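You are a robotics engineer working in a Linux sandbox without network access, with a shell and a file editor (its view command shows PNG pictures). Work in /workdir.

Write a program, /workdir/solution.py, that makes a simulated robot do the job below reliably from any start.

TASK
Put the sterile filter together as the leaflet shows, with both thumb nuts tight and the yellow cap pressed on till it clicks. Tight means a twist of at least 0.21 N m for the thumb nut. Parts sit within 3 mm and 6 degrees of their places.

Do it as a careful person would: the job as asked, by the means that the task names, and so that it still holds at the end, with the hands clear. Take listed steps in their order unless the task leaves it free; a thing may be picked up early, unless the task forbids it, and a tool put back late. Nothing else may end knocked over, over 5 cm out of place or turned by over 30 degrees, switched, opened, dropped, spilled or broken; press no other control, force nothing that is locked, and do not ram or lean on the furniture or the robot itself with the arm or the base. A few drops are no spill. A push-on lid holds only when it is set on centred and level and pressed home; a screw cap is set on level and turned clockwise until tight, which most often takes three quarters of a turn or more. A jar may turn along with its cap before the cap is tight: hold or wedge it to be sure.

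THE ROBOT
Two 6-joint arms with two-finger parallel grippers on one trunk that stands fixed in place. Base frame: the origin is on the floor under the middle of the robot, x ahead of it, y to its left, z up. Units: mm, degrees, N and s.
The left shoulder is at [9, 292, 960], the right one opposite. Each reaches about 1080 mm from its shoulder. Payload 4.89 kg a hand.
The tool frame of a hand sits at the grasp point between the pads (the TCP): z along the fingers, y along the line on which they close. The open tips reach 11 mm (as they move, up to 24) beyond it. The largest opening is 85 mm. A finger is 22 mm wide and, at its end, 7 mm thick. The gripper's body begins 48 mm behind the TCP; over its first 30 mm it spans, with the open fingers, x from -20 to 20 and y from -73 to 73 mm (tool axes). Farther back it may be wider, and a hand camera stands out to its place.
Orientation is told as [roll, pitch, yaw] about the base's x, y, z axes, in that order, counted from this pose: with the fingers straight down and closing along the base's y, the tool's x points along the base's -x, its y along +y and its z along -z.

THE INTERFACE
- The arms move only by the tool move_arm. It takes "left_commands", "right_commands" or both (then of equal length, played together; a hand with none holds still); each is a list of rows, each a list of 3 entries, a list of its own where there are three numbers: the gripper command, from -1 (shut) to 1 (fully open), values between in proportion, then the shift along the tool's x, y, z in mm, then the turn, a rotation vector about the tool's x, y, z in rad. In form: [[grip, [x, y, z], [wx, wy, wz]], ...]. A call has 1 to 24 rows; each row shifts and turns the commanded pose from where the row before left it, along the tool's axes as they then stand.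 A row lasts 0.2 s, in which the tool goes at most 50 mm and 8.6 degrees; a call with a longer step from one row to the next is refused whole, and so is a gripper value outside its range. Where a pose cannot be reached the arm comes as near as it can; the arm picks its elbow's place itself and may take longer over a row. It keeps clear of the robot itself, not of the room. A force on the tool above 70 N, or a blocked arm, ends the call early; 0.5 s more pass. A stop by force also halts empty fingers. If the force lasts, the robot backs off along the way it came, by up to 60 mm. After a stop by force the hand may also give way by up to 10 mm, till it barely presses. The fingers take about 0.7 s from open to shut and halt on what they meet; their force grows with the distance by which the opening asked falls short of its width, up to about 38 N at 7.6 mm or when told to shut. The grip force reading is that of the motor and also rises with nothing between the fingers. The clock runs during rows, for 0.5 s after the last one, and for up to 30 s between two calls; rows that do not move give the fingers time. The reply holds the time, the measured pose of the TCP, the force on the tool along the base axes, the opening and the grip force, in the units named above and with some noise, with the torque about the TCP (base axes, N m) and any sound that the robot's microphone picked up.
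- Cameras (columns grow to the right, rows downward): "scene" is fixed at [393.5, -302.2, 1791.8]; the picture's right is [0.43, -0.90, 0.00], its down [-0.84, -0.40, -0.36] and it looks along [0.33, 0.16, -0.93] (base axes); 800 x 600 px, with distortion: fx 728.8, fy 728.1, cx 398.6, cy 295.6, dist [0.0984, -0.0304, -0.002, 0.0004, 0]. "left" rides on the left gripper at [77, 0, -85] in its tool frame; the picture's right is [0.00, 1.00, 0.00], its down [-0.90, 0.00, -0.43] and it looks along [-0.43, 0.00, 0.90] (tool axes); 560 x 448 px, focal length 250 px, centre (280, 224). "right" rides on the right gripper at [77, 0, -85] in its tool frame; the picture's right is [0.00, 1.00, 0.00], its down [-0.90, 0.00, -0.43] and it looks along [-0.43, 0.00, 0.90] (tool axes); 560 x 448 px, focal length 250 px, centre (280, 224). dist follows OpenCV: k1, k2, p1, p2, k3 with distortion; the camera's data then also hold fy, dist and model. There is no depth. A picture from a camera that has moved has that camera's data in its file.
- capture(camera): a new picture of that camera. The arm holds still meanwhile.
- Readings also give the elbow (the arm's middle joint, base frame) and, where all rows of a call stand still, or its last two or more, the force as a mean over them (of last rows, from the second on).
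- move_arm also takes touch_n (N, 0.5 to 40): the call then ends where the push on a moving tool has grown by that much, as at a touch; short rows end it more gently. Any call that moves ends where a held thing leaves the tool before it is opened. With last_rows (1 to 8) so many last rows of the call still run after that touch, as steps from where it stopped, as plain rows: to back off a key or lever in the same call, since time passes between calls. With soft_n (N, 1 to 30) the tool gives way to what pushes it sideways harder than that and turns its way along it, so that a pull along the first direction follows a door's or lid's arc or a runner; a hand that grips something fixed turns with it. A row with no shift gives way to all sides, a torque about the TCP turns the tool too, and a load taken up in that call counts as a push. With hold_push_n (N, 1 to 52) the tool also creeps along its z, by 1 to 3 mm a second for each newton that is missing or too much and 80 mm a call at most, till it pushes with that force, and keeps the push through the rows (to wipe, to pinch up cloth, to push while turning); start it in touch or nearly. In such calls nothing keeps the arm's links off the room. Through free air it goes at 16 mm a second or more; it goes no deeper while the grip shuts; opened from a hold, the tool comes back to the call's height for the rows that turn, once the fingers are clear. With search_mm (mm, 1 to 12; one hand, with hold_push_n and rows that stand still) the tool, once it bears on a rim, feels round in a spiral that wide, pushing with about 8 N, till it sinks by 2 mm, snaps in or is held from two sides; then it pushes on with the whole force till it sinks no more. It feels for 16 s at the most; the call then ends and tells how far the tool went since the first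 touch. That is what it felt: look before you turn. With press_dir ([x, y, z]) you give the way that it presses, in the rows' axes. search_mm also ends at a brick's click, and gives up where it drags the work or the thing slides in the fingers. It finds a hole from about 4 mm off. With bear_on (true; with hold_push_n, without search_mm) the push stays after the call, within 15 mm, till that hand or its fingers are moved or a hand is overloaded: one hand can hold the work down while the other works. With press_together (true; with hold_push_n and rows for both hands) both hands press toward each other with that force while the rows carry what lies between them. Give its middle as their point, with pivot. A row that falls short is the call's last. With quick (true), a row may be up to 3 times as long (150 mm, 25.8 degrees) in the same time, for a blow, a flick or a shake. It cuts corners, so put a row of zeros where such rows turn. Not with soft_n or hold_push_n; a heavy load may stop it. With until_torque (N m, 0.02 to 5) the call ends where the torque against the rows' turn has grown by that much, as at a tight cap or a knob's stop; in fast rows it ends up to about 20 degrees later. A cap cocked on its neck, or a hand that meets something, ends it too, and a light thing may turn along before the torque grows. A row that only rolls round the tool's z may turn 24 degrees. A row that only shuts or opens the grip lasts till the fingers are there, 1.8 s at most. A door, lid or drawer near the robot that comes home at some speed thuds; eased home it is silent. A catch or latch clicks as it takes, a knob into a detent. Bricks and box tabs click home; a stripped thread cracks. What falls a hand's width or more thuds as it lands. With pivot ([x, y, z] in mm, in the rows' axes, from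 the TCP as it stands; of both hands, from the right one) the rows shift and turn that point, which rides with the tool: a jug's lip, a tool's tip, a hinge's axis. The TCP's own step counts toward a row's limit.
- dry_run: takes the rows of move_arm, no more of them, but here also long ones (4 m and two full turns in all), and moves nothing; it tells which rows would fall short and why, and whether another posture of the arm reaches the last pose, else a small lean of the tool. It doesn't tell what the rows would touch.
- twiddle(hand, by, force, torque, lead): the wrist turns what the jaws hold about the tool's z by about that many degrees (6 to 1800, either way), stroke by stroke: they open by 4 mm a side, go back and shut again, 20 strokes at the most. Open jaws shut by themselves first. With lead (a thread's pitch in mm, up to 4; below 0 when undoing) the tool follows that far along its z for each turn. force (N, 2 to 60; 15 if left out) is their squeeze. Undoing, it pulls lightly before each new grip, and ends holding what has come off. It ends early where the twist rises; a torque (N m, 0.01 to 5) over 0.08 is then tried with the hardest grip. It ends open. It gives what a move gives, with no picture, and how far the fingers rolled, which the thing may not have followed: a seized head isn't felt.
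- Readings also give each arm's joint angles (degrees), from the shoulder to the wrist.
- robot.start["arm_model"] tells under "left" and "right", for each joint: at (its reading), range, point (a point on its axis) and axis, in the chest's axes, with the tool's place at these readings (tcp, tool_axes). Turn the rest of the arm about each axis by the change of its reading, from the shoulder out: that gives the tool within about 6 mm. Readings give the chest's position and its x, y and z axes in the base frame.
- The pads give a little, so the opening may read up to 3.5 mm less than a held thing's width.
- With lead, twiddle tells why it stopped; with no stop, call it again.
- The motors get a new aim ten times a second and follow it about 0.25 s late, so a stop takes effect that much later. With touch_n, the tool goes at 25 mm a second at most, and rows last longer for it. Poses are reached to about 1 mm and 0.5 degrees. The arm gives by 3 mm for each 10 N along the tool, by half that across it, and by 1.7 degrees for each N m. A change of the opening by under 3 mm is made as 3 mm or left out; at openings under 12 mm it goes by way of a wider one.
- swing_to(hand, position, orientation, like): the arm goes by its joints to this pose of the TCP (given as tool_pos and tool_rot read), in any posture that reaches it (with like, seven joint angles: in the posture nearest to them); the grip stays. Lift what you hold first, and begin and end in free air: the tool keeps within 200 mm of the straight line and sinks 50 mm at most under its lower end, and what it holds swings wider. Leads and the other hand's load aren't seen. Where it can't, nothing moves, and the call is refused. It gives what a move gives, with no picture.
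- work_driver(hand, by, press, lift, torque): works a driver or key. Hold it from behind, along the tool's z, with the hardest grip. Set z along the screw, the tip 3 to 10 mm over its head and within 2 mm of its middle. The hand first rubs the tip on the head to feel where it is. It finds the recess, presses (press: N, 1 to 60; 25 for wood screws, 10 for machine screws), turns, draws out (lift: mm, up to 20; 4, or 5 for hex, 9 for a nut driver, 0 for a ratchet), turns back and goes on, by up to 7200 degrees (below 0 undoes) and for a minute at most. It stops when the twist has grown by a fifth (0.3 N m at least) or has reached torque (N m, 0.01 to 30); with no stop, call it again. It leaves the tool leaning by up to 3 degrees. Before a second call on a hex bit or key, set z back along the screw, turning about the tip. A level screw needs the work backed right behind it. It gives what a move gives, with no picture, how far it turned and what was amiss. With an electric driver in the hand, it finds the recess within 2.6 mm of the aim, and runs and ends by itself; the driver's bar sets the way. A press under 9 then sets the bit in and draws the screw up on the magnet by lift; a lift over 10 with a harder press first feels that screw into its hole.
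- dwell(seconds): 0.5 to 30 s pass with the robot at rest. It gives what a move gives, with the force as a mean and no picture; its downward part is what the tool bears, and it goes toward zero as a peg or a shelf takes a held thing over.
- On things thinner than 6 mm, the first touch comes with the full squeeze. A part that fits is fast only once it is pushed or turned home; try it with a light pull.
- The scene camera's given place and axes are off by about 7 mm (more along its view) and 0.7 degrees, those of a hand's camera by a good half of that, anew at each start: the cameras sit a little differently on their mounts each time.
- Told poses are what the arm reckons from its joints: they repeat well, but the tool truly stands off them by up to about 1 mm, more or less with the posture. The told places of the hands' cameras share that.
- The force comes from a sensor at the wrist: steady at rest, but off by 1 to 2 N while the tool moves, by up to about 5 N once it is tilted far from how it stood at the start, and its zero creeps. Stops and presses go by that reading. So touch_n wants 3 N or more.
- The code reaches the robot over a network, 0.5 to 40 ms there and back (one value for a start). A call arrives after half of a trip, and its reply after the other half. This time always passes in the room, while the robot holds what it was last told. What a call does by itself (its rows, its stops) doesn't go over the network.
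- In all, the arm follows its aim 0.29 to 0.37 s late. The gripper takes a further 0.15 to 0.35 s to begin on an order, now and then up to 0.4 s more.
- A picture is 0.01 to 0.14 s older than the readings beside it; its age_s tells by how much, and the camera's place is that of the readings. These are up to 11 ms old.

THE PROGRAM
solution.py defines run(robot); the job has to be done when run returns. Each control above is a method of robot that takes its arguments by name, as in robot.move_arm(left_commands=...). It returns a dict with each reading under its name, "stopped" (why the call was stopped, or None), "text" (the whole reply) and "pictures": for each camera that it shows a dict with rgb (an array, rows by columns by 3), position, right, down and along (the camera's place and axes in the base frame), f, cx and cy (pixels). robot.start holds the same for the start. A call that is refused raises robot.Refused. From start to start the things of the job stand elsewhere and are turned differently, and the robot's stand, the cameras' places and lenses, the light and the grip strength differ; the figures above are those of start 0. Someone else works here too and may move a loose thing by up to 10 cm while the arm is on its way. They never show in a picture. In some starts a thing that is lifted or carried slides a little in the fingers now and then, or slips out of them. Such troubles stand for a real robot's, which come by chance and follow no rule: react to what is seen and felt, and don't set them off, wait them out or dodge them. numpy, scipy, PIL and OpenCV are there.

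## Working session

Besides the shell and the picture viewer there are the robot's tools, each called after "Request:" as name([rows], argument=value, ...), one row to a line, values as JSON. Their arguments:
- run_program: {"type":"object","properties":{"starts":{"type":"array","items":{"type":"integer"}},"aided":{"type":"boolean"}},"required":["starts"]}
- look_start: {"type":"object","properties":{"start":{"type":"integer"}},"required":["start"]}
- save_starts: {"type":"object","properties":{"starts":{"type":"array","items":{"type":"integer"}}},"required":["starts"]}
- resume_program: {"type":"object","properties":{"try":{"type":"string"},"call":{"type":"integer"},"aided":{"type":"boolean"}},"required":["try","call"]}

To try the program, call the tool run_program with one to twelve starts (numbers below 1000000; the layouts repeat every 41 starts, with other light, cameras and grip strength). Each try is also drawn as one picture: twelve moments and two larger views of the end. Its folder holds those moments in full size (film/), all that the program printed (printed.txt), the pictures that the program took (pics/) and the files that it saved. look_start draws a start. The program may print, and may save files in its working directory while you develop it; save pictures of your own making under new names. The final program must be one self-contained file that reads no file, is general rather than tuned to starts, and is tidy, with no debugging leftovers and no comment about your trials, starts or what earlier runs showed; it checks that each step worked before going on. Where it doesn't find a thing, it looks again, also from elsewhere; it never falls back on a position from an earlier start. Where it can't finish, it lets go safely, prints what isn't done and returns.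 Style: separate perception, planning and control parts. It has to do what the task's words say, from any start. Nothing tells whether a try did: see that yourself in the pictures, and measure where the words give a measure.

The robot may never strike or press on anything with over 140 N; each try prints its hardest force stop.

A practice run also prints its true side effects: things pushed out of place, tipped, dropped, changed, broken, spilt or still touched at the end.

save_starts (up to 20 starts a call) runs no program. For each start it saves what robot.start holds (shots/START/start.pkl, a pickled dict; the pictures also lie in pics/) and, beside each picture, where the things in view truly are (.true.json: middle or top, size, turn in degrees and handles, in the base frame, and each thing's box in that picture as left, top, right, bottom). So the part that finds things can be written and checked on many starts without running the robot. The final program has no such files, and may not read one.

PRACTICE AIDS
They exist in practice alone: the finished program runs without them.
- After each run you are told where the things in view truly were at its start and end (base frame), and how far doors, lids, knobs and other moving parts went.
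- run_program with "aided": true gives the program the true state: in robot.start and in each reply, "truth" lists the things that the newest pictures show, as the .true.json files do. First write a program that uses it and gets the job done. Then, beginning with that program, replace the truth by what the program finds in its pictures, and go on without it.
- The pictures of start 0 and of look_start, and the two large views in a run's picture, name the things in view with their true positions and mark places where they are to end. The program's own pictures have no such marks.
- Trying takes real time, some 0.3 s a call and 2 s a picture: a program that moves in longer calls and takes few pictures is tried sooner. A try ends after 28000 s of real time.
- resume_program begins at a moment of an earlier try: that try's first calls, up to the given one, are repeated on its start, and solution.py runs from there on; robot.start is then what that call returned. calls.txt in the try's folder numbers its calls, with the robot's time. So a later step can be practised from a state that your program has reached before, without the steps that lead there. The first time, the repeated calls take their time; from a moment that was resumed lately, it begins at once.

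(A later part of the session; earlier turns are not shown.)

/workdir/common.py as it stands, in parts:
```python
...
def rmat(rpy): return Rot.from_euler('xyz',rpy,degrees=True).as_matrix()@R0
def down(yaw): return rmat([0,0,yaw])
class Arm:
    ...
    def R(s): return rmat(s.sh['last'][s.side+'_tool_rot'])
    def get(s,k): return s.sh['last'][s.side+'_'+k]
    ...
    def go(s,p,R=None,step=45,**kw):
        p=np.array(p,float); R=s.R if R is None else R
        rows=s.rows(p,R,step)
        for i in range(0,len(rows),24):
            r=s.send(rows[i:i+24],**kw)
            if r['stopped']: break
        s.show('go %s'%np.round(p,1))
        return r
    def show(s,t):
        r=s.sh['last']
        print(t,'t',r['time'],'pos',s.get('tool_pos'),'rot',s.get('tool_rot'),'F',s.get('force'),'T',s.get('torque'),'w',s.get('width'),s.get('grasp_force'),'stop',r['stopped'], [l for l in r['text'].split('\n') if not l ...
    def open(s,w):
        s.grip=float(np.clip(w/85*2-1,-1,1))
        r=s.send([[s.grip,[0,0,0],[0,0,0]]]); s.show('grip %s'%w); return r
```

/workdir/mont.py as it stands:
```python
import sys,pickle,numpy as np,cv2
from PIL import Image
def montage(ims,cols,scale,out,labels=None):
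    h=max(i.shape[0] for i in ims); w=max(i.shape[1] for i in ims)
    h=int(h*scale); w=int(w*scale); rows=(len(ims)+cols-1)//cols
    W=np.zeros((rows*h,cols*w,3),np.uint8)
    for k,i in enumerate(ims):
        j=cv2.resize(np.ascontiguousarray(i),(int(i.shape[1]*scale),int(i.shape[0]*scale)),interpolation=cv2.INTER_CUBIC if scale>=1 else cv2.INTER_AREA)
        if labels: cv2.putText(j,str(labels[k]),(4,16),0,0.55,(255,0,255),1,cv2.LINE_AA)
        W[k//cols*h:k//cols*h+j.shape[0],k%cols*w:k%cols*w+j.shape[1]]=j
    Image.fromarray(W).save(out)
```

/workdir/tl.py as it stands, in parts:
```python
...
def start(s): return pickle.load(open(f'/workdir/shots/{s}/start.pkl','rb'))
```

View /workdir/tmp/a.png

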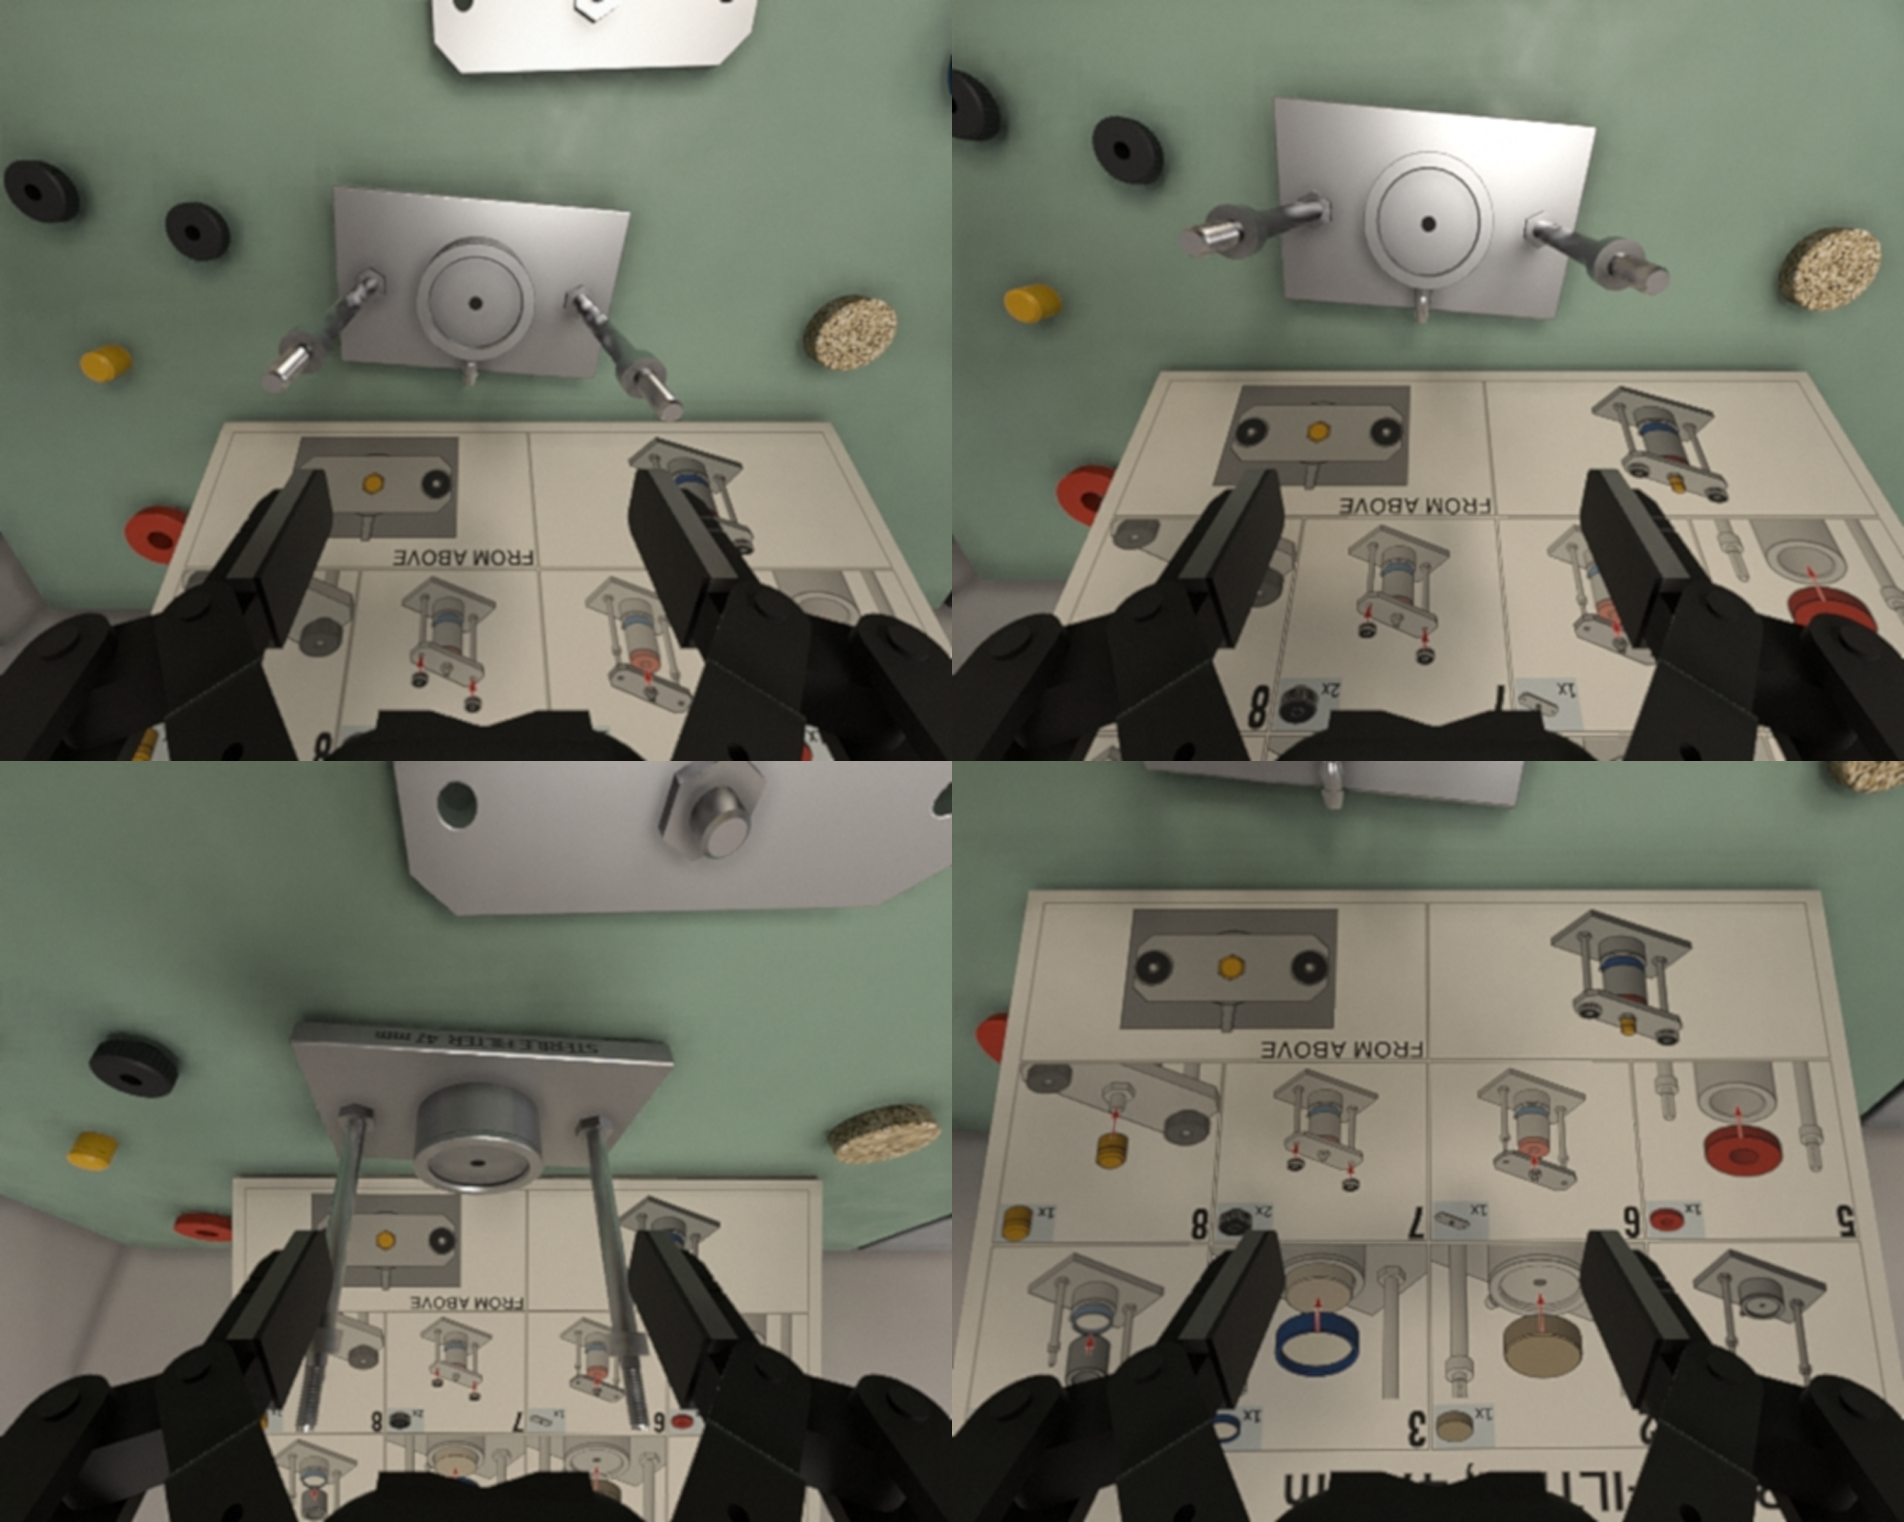

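View /workdir/tmp/b.png

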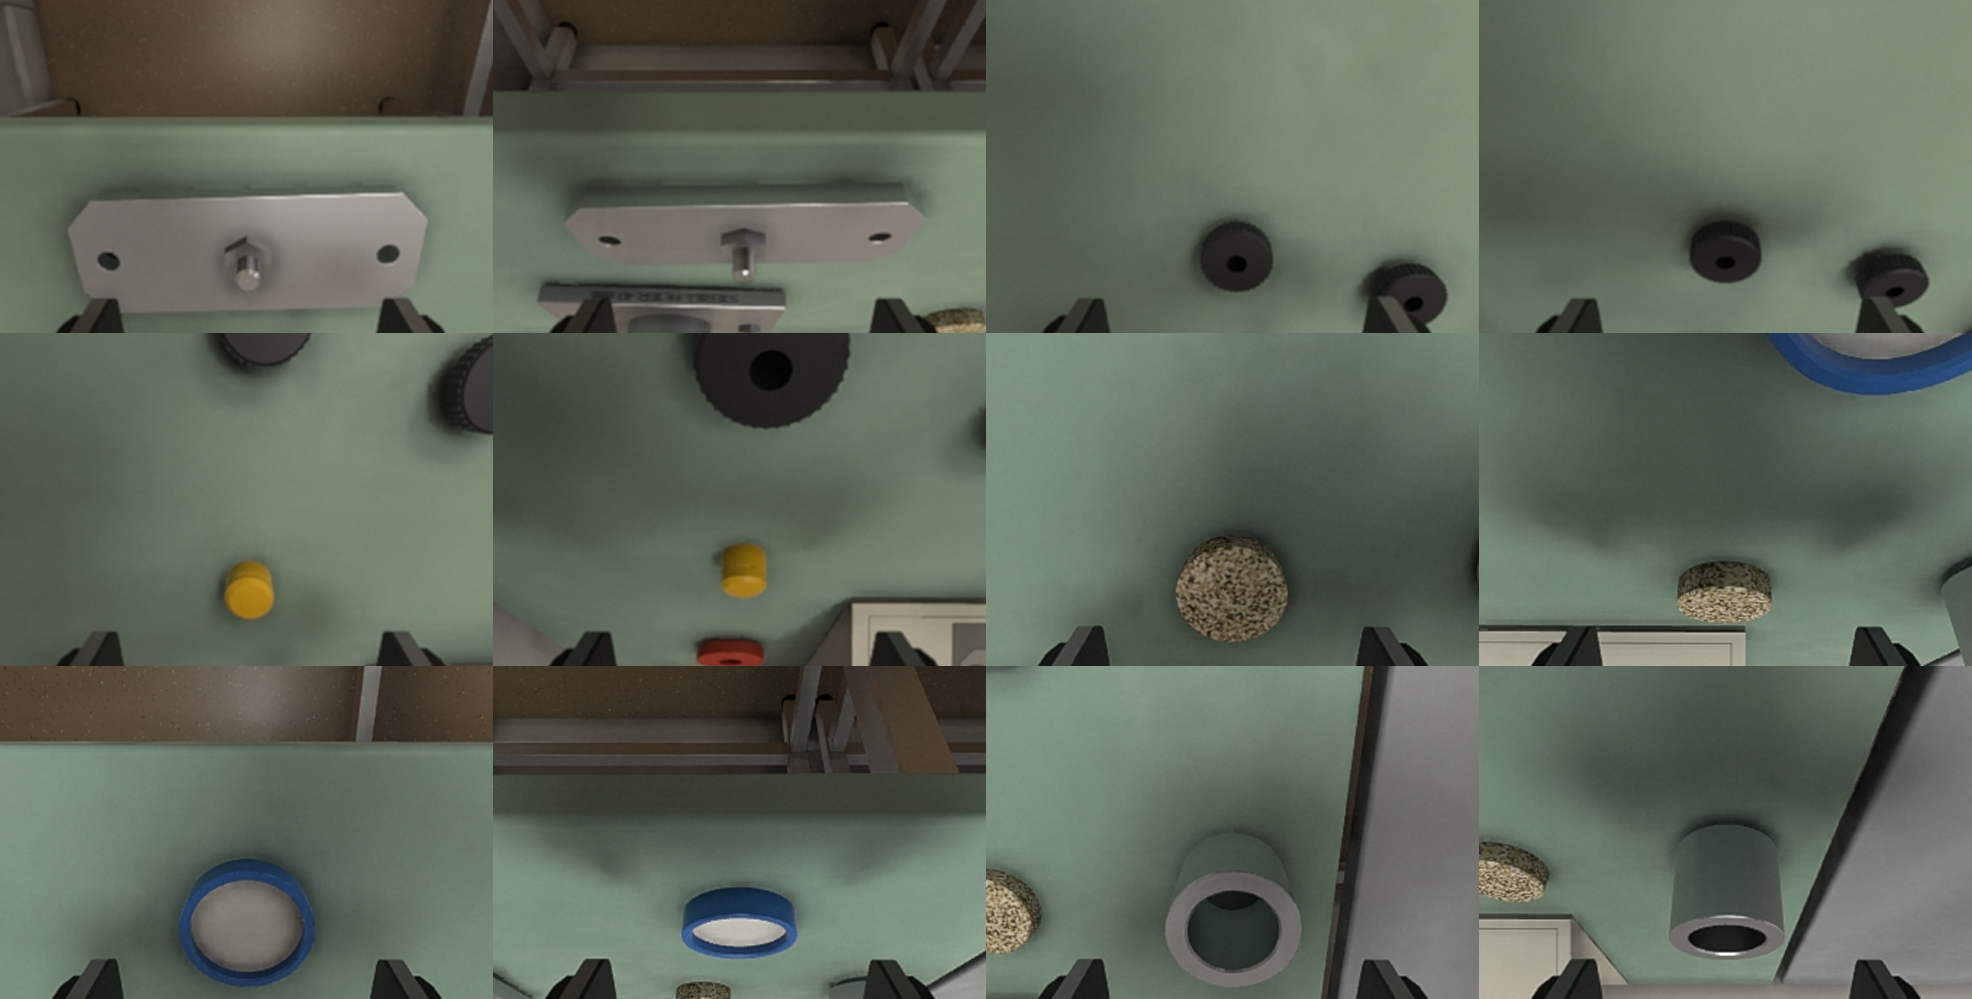

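```bash
cd /workdir; sed -i "s/, \[l for l in r\['text'\].split('\\\\n') if not l.startswith(('left_','right_','time','chest','pictures'))\])/, [l for l in r['text'].split('\\\\n') if not l.startswith(('left_','right_','time','chest','pictures','stops so','left joints allow','right joints allow','stopped in'))])/" common.py; grep -n "startswith" common.py
cat > e2.py <<'E'
def run(robot):
    sh={'last':robot.start}
    L=Arm(robot,'left',sh); A=Arm(robot,'right',sh)
    T={}
    for t in robot.start['truth']: T.setdefault(t['name'],[]).append(t)
    log=[]
    def cap(a,tag):
        sh['last']=robot.dwell(seconds=0.5)
        r=robot.capture(camera=a); p=dict(r['pictures'][a]); sh['last']=r
        log.append((tag,p,{k:v for k,v in r.items() if k!='pictures'})); A.show('cap '+tag)
    L.go([550,250,1000],down(0))
    b=np.array([743.5,-194.4,0])
    for z,yaws in ((925,(0,-45,-90,-135,-160,45,90,135,160)),(1010,(135,45,-45,-135))):
        for y in yaws:
            if abs(y-A.get('tool_rot')[2])>170: A.go(b+[0,0,z],down(0))
            A.go(b+[0,0,z],down(y)); cap('right',f'base {z} {y}')
    A.go(b+[0,0,950],down(0))
    for d,rp in (([77,0,925],[0,0,0]),([77,60,925],[0,0,0]),([77,-60,925],[0,0,0]),([-40,0,930],[0,-20,0]),([0,70,940],[-20,0,0]),([0,-70,940],[20,0,0]),([-70,0,915],[0,0,0]),([-75,0,830],[0,-35,0]),([-75,0,930],[0,-20,0])):
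        A.go(b+d,rmat(rp)); cap('right',f'base {d} {rp}')
    h=np.array([614,-141,0.])
    A.go(h+[0,0,930],down(0))
    for y in (0,45,90,-45,-90):
        A.go(h+[0,0,830],down(y)); cap('right',f'plate {y}')
    A.go(h+[0,0,1000],down(0))
    A.go([560,-150,1000],down(0))
    # the left camera looks at the right hand from the side
    L.go([560,150,1060],down(-90))
    L.go([560,100,1150],Rot.from_euler('z',-90,degrees=True).as_matrix()@rmat([0,-64.5,0]))
    for y,w in ((0,85),(90,85),(90,56),(90,30),(90,0),(-90,85),(-45,85)):
        A.open(w)
        if abs(y-A.get('tool_rot')[2])>170: A.go([560,-150,1000],down(0))
        A.go([560,-150,1000],down(y)); cap('left',f'hand {y} {w}'); cap('right',f'own {y} {w}')
    A.go([560,-150,1000],down(0))
    for p in ([880,-60,900],[900,-54,900],[910,-54,900],[920,-54,900],[950,-153,900]):
        d=A.R.T@(np.array(p)-A.pos)
        print(p,robot.dry_run(right_commands=[[1,d.tolist(),[0,0,0]]]))
    pickle.dump(log,open('log.pkl','wb'))
E
cat common.py e2.py > solution.py
```

```text
35:        print(t,'t',r['time'],'pos',s.get('tool_pos'),'rot',s.get('tool_rot'),'F',s.get('force'),'T',s.get('torque'),'w',s.get('width'),s.get('grasp_force'),'stop',r['stopped'], [l for l in r['text'].split('\n') if not l.startswith(('left_','right_','time','chest','pictures','stops so','left joints allow','right joints allow','stopped in'))])
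```

Request:
run_program(starts=[0], aided=true)

```text
start 0: the program crashed; ended at 6 s after 4 calls; force stops 0; side effects: none; picture: runs/005_start0/film.png
truly, at the start (base frame, mm): filter base middle [750.0, -195.0, 813.0], turned -95.0 degrees; porous support disc middle [777.0, 37.0, 747.0], turned -62.0 degrees; membrane ring middle [631.0, 67.0, 747.0], turned -129.0 degrees; filter barrel middle [761.0, 167.0, 767.0], turned 11.0 degrees; stepped seal middle [944.0, -441.0, 747.0], turned -161.0 degrees; head plate middle [614.0, -141.0, 754.0], turned -89.0 degrees; thumb nut middle [696.0, -427.0, 748.0], turned 40.0 degrees; thumb nut middle [716.0, -349.0, 748.0], turned 166.0 degrees; inlet cap middle [796.0, -432.0, 749.0], turned 143.0 degrees; track shoe middle [445.0, 351.0, 768.0], turned -95.0 degrees; filter leaflet middle [939.0, -160.0, 873.0], turned -90.0 degrees
truly, at the end (base frame, mm): filter base middle [750.0, -195.0, 813.0], turned -95.0 degrees; porous support disc middle [777.0, 37.0, 747.0], turned -62.0 degrees; membrane ring middle [631.0, 67.0, 747.0], turned -129.0 degrees; filter barrel middle [761.0, 167.0, 767.0], turned 11.0 degrees; stepped seal middle [944.0, -441.0, 747.0], turned -161.0 degrees; head plate middle [614.0, -141.0, 754.0], turned -89.0 degrees; thumb nut middle [696.0, -427.0, 748.0], turned 40.0 degrees; thumb nut middle [716.0, -349.0, 748.0], turned 166.0 degrees; inlet cap middle [796.0, -432.0, 749.0], turned 143.0 degrees; filter leaflet middle [939.0, -160.0, 873.0], turned -90.0 degrees; track shoe middle [445.0, 351.0, 768.0], turned -95.0 degrees; track shoe middle [444.0, 429.0, 768.0], turned -86.0 degrees; retaining cap middle [340.0, 345.0, 747.0], turned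 90.0 degrees; pump leaflet middle [668.0, 560.0, 873.0], turned -90.0 degrees
go [ 550.  250. 1000.] t 1.7 pos [549.9, 250.3, 999.8] rot [-0.2, -0.1, 0.1] F [0.0, 0.2, 0.3] T [-0.03, -0.01, 0.0] w 85.1 0.1 stop None []
go [ 743.5 -194.4  925. ] t 5.2 pos [742.9, -195.4, 926.0] rot [0.0, 0.0, 0.0] F [0.3, -0.3, -0.3] T [0.04, 0.03, 0.01] w 85.1 0.1 stop None []
Traceback (most recent call last):
  File "solution.py", line 54, in run
    A.go(b+[0,0,z],down(y)); cap('right',f'base {z} {y}')
                             ~~~^^^^^^^^^^^^^^^^^^^^^^^^^
  File "solution.py", line 48, in cap
    log.append((tag,p,{k:v for k,v in r.items() if k!='pictures'})); A.show('cap '+tag)
                                                                     ~~~~~~^^^^^^^^^^^^
  File "solution.py", line 35, in show
    print(t,'t',r['time'],'pos',s.get('tool_pos'),'rot',s.get('tool_rot'),'F',s.get('force'),'T',s.get('torque'),'w',s.get('width'),s.get('grasp_force'),'stop',r['stopped'], [l for l in r['text'].split('\n') if not l.startswith(('left_','right_','time','chest','pictures','stops so','left joints allow','right joints allow','stopped in'))])
                ~^^^^^^^^
KeyError: 'time'
```

```bash
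cd /workdir; python3 - <<'E'
s=open('e2.py').read()
s=s.replace("p=dict(r['pictures'][a]); sh['last']=r","p=dict(r['pictures'][a])").replace("for k,v in r.items() if k!='pictures'","for k,v in sh['last'].items() if k!='pictures'")
open('e2.py','w').write(s)
E
cat common.py e2.py > solution.py
```

```text
(no output)
```

Request:
run_program(starts=[0], aided=true)

```text
start 0: the program ran to its end; ended at 142 s after 138 calls; force stops 0; side effects: none; picture: runs/006_start0/film.png
truly, at the start (base frame, mm): filter base middle [750.0, -195.0, 813.0], turned -95.0 degrees; porous support disc middle [777.0, 37.0, 747.0], turned -62.0 degrees; membrane ring middle [631.0, 67.0, 747.0], turned -129.0 degrees; filter barrel middle [761.0, 167.0, 767.0], turned 11.0 degrees; stepped seal middle [944.0, -441.0, 747.0], turned -161.0 degrees; head plate middle [614.0, -141.0, 754.0], turned -89.0 degrees; thumb nut middle [696.0, -427.0, 748.0], turned 40.0 degrees; thumb nut middle [716.0, -349.0, 748.0], turned 166.0 degrees; inlet cap middle [796.0, -432.0, 749.0], turned 143.0 degrees; track shoe middle [445.0, 351.0, 768.0], turned -95.0 degrees; filter leaflet middle [939.0, -160.0, 873.0], turned -90.0 degrees
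truly, at the end (base frame, mm): filter base middle [750.0, -195.0, 813.0], turned -95.0 degrees; porous support disc middle [777.0, 37.0, 747.0], turned -62.0 degrees; membrane ring middle [631.0, 67.0, 747.0], turned -129.0 degrees; filter barrel middle [761.0, 167.0, 767.0], turned 11.0 degrees; stepped seal middle [944.0, -441.0, 747.0], turned -161.0 degrees; head plate middle [614.0, -141.0, 754.0], turned -89.0 degrees; thumb nut middle [696.0, -427.0, 748.0], turned 40.0 degrees; thumb nut middle [716.0, -349.0, 748.0], turned 166.0 degrees; inlet cap middle [796.0, -432.0, 749.0], turned 143.0 degrees; filter leaflet middle [939.0, -160.0, 873.0], turned -90.0 degrees
, 'tilt': 0, 'foot_top_z': [740.0, 756.0]}, {'name': 'thumb nut', 'centre': [716.0, -349.0, 748.0], 'size': [30.0, 30.0, 16.0], 'yaw': 166.0, 'tilt': 0, 'foot_top_z': [740.0, 756.0]}, {'name': 'inlet cap', 'centre': [796.0, -432.0, 749.0], 'size': [20.0, 20.0, 18.0], 'yaw': 143.0, 'tilt': 0, 'foot_top_z': [740.0, 758.0]}, {'name': 'filter leaflet', 'centre': [939.0, -160.0, 873.0], 'size': [420.0, 193.0, 265.0], 'yaw': -90.0, 'tilt': 0, 'foot_top_z': [740.0, 1005.0]}], 'pictures': {}}
[950, -153, 900] {'stopped': None, 'text': 'right hand would fall short: row 1 (row 1: joint 3 at its end (1 is at the shoulder); short by 24.0 mm and 0.0 degrees; no clear posture reaches the last pose from here; it does with the tool turned by [21.0, -21.0, 0.0] degrees about the base axes)', 'right hand would fall short': 'row 1 (row 1: joint 3 at its end (1 is at the shoulder); short by 24.0 mm and 0.0 degrees; no clear posture reaches the last pose from here; it does with the tool turned by [21.0, -21.0, 0.0] degrees about the base axes)', 'truth': [{'name': 'filter base', 'centre': [750.0, -195.0, 813.0], 'size':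 [160.0, 103.0, 147.0], 'yaw': -95.0, 'tilt': 0, 'foot_top_z': [740.0, 887.0]}, {'name': 'porous support disc', 'centre': [777.0, 37.0, 747.0], 'size': [46.0, 46.0, 14.0], 'yaw': -62.0, 'tilt': 0, 'foot_top_z': [740.0, 754.0]}, {'name': 'membrane ring', 'centre': [631.0, 67.0, 747.0], 'size': [56.0, 56.0, 14.0], 'yaw': -129.0, 'tilt': 0, 'foot_top_z': [740.0, 754.0]}, {'name': 'filter barrel', 'centre': [761.0, 167.0, 767.0], 'size': [56.0, 56.0, 55.0], 'yaw': 11.0, 'tilt': 0, 'foot_top_z': [740.0, 795.0]}, {'name': 'stepped seal', 'centre': [944.0, -441.0, 747.0], 'size': [54.0, 54.0, 14.0], 'yaw': -161.0, 'tilt': 0, 'foot_top_z': [740.0, 754.0]}, {'name': 'head plate', 'centre': [614.0, -141.0, 754.0], 'size': [148.0, 56.0, 28.0], 'yaw': -89.0, 'tilt': 0, 'foot_top_z': [740.0, 768.0]}, {'name': 'thumb nut', 'centre': [696.0, -427.0, 748.0], 'size': [30.0, 30.0, 16.0], 'yaw': 40.0, 'tilt': 0, 'foot_top_z': [740.0, 756.0]}, {'name': 'thumb nut', 'centre': [716.0, -349.0, 748.0], 'size': [30.0, 30.0, 16.0], 'yaw': 166.0, 'tilt': 0, 'foot_top_z': [740.0, 756.0]}, {'name': 'inlet cap', 'centre': [796.0, -432.0, 749.0], 'size': [20.0, 20.0, 18.0], 'yaw': 143.0, 'tilt': 0, 'foot_top_z': [740.0, 758.0]}, {'name': 'filter leaflet', 'centre': [939.0, -160.0, 873.0], 'size': [420.0, 193.0, 265.0], 'yaw': -90.0, 'tilt': 0, 'foot_top_z': [740.0, 1005.0]}], 'pictures': {}}
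```

```bash
cd /workdir; grep -E "^\[" runs/006_start0/printed.txt | cut -c1-170; head -8 runs/006_start0/printed.txt | cut -c1-130; python3 -c "
from mont import *
L=pickle.load(open('runs/006_start0/log.pkl','rb'))
H=[l for l in L if l[0].startswith('hand')]
montage([l[1]['rgb'][0:420,120:440] for l in H],4,1.5,'tmp/a.png',[l[0] for l in H])
B=[l for l in L if l[0].startswith('base')]
montage([l[1]['rgb'][20:340,60:500] for l in B[:20]],5,0.9,'tmp/b.png',[l[0] for l in B])
"
```

```text
[880, -60, 900] {'stopped': None, 'text': 'every row is in reach', 'every row is in reach': '', 'truth': [{'name': 'filter base', 'centre': [750.0, -195.0, 813.0], 'size'
[900, -54, 900] {'stopped': None, 'text': 'right hand would fall short: row 1 (row 1: joint 3 at its end (1 is at the shoulder); short by 9.0 mm and 0.0 degrees; no clear
[910, -54, 900] {'stopped': None, 'text': 'right hand would fall short: row 1 (row 1: joint 3 at its end (1 is at the shoulder); short by 20.0 mm and 0.0 degrees; no clea
[920, -54, 900] {'stopped': None, 'text': 'right hand would fall short: row 1 (row 1: joint 3 at its end (1 is at the shoulder); short by 30.0 mm and 0.0 degrees; no clea
[950, -153, 900] {'stopped': None, 'text': 'right hand would fall short: row 1 (row 1: joint 3 at its end (1 is at the shoulder); short by 24.0 mm and 0.0 degrees; no cle
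go [ 550.  250. 1000.] t 1.7 pos [550.2, 250.2, 999.9] rot [-0.2, -0.1, 0.1] F [-0.2, 0.1, 0.2] T [-0.02, -0.03, 0.0] w 85.1 0.1 s
go [ 743.5 -194.4  925. ] t 5.2 pos [743.0, -195.4, 925.8] rot [0.0, 0.0, 0.0] F [0.3, -0.5, -0.4] T [0.07, 0.03, 0.0] w 85.1 0.0 
cap base 925 0 t 6.2 pos [743.0, -195.5, 925.8] rot [0.0, 0.0, 0.0] F [0.5, -0.5, -0.6] T [0.07, 0.06, 0.0] w 85.1 0.1 stop None [
go [ 743.5 -194.4  925. ] t 8.9 pos [743.5, -193.9, 924.8] rot [-0.1, 0.0, -44.8] F [1.0, 0.6, -0.5] T [-0.08, 0.13, 0.0] w 85.1 0
cap base 925 -45 t 9.9 pos [743.5, -193.9, 924.8] rot [-0.1, 0.0, -44.8] F [1.0, 0.2, -0.3] T [-0.02, 0.14, 0.0] w 85.1 0.1 stop N
go [ 743.5 -194.4  925. ] t 11.8 pos [743.5, -193.8, 925.0] rot [-0.1, 0.0, -90.2] F [1.1, -0.7, -0.7] T [0.1, 0.15, 0.01] w 85.1 
cap base 925 -90 t 12.8 pos [743.5, -193.9, 925.0] rot [-0.1, 0.0, -90.0] F [0.8, -0.6, -0.7] T [0.08, 0.11, 0.0] w 85.1 0.1 stop 
go [ 743.5 -194.4  925. ] t 14.6 pos [743.6, -194.5, 924.3] rot [0.0, 0.0, -135.3] F [0.6, -0.1, -0.3] T [0.01, 0.08, 0.01] w 85.1
```

View /workdir/tmp/a.png

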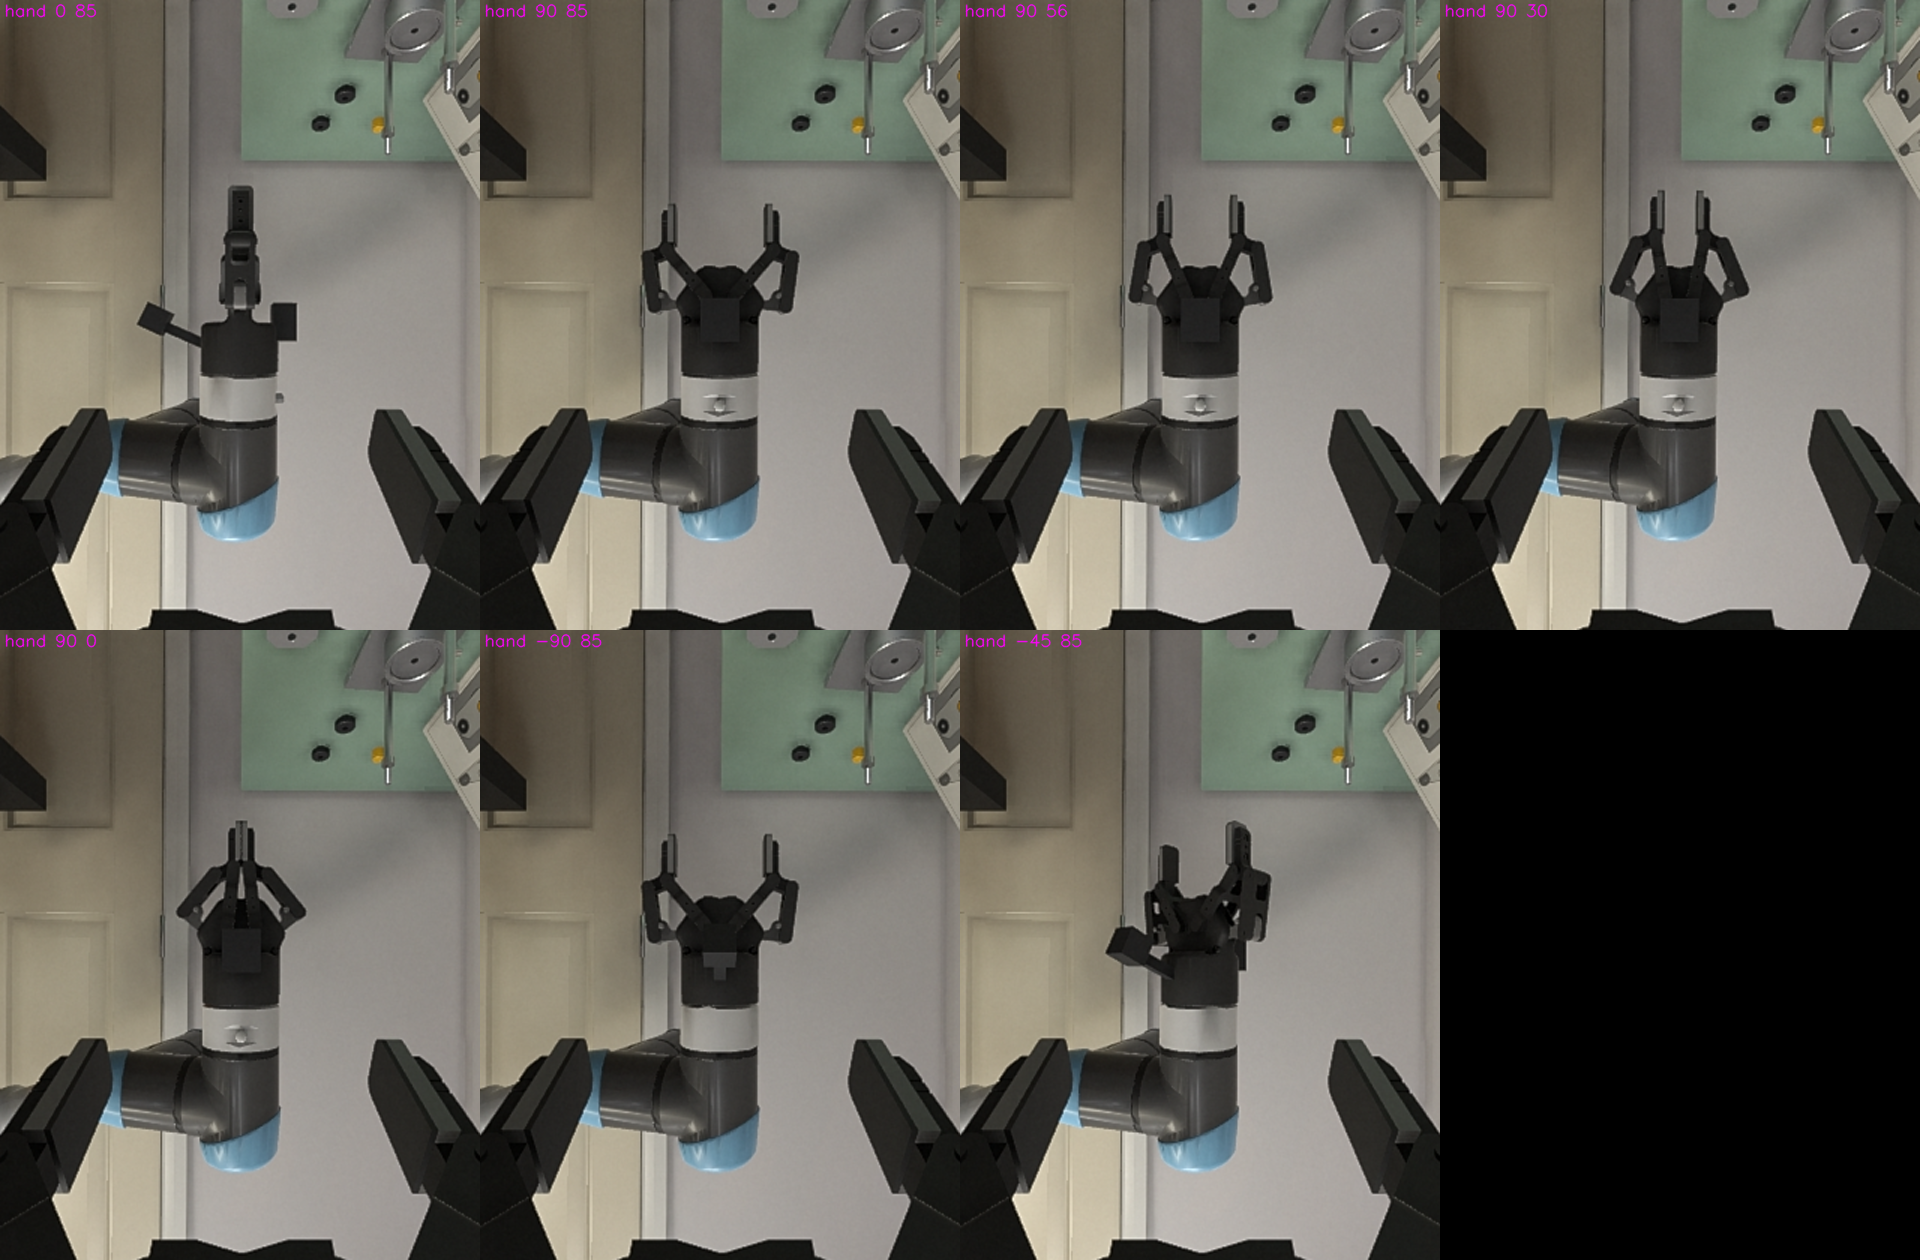

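View /workdir/tmp/b.png

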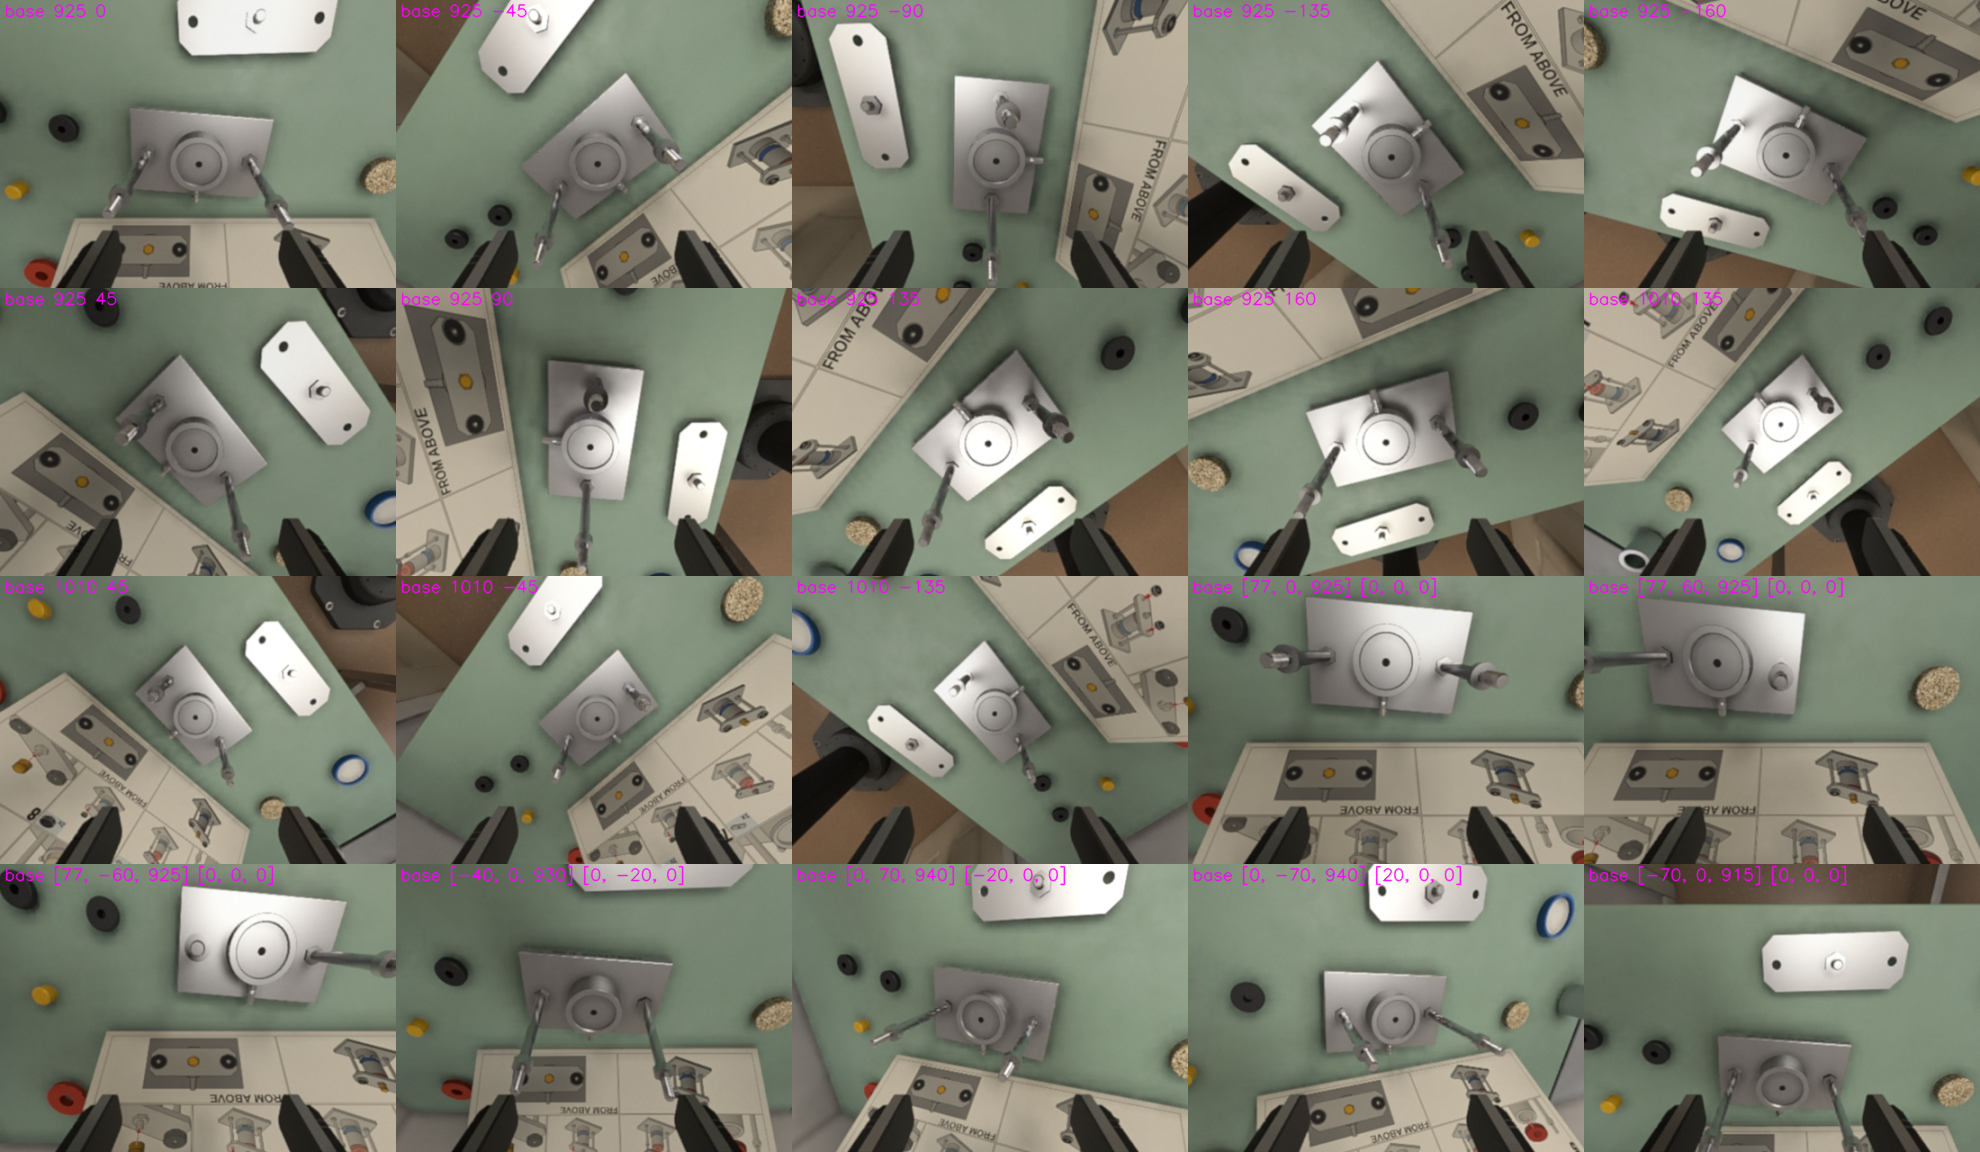

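```bash
cd /workdir; cat > cal0.py <<'E'
from mont import *
from common import rmat
from scipy.spatial.transform import Rotation as Rot
from scipy.optimize import least_squares
from scipy import ndimage as ndi
np.set_printoptions(precision=2,suppress=True,linewidth=160)
def pose(p,c=np.zeros(6)):
    R=np.array([p['right'],p['down'],p['along']]).T; U,_,V=np.linalg.svd(R); R=U@V
    return np.array(p['position'])+R@c[:3], R@Rot.from_rotvec(np.radians(c[3:6])).as_matrix()
def proj(p,X,c=np.zeros(6)):
    o,R=pose(p,c); q=(np.asarray(X)-o)@R; f=p['f']*(1+(c[6] if len(c)>6 else 0))
    xy=q[...,:2]/q[...,2:]
    if len(c)>7: xy=xy*(1+c[7]*(xy**2).sum(-1,keepdims=True))
    return xy*f+[p['cx'],p['cy']]
def dot(p,uv,rad,win=12):
    g=p['rgb'].astype(np.float32).mean(2); lg=np.log(g+5)
    d=ndi.gaussian_filter(lg,rad*1.6)-ndi.gaussian_filter(lg,rad*0.6)
    u,v=np.round(uv).astype(int)
    if min(u,v)<win+8 or u>550-win or v>440-win: return None
    s=d[v-win:v+win+1,u-win:u+win+1]; j,i=np.unravel_index(s.argmax(),s.shape); c=np.array([u-win+i,v-win+j],float)
    yy,xx=np.mgrid[:448,:560]
    for _ in range(3):
        r=np.hypot(xx-c[0],yy-c[1]); bg=np.median(g[(r>rad+2.5)&(r<rad+4.5)]); lo=g[r<rad].min()
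        w=np.clip(((bg-g)/(bg-lo)-0.25)/0.5,0,1)*(r<rad+3); c=np.array([(w*xx).sum(),(w*yy).sum()])/w.sum()
    return c
if __name__=='__main__':
    L=pickle.load(open('runs/006_start0/log.pkl','rb'))
    B=[l for l in L if l[0].startswith('base')]
    for l in B[:3]:
        R=rmat(l[2]['right_tool_rot']); o,Rc=pose(l[1]); print((o-l[2]['right_tool_pos'])@R,(R.T@Rc).round(4).tolist())
    X=np.array([743.5,-194.4,772]); obs=[]
    for l in B:
        p=l[1]; o,R=pose(p); z=((X-o)@R)[2]
        obs.append((p,dot(p,proj(p,X),3*250/z)))
    for n in (6,7,8):
        f=lambda x:np.concatenate([proj(p,x[:3],x[3:])-uv for p,uv in obs])
        s=least_squares(f,np.r_[X,np.zeros(n)]); print(s.x.round(3).tolist(),np.sqrt((s.fun**2).mean())); print(np.sqrt(np.diag(np.linalg.inv(s.jac.T@s.jac)))*np.sqrt((s.fun**2).mean()))
        if n==6: print(s.fun.reshape(-1,2).T); np.save('tmp/cal0.npy',s.x)
E
python3 cal0.py
```

```text
[ 77.3  -0.3 -83.7] [[-0.0006, -0.903, -0.4297], [1.0, -0.0008, 0.0001], [-0.0004, -0.4297, 0.903]]
[ 76.51  -0.44 -83.7 ] [[-0.0016, -0.9032, -0.4292], [1.0, -0.0016, -0.0003], [-0.0005, -0.4292, 0.9032]]
[ 76.3   -0.15 -83.5 ] [[-0.0015, -0.9028, -0.4301], [1.0, -0.0012, -0.001], [0.0004, -0.4301, 0.9028]]
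[748.466, -196.062, 778.914, -0.889, -3.39, -0.918, -0.002, 0.036, -0.023] 0.1263971573397973
[0.03 0.03 0.19 0.22 0.26 0.26 0.05 0.05 0.04]
[[-0.11 -0.06  0.03  0.01 -0.02  0.04 -0.1   0.17 -0.03 -0.15  0.16  0.11  0.06  0.24  0.07 -0.38 -0.08 -0.03 -0.12 -0.05  0.07  0.2 ]
 [ 0.27 -0.02 -0.1  -0.06  0.15 -0.01 -0.04 -0.01  0.05 -0.08  0.03  0.06 -0.07 -0.11 -0.15 -0.03 -0.16  0.22  0.04 -0.14  0.22 -0.06]]
[748.455, -196.062, 778.923, -0.891, -3.189, -1.996, 0.047, 0.037, -0.022, 0.005] 0.12552286838263527
[0.03 0.03 0.19 0.22 0.37 1.4  0.08 0.05 0.04 0.01]
[748.462, -196.062, 778.987, -0.895, -3.069, -3.228, 0.065, 0.037, -0.022, 0.009, 0.008] 0.12431625657307013
[0.03 0.03 0.2  0.22 0.39 1.94 0.08 0.05 0.04 0.01 0.01]
```

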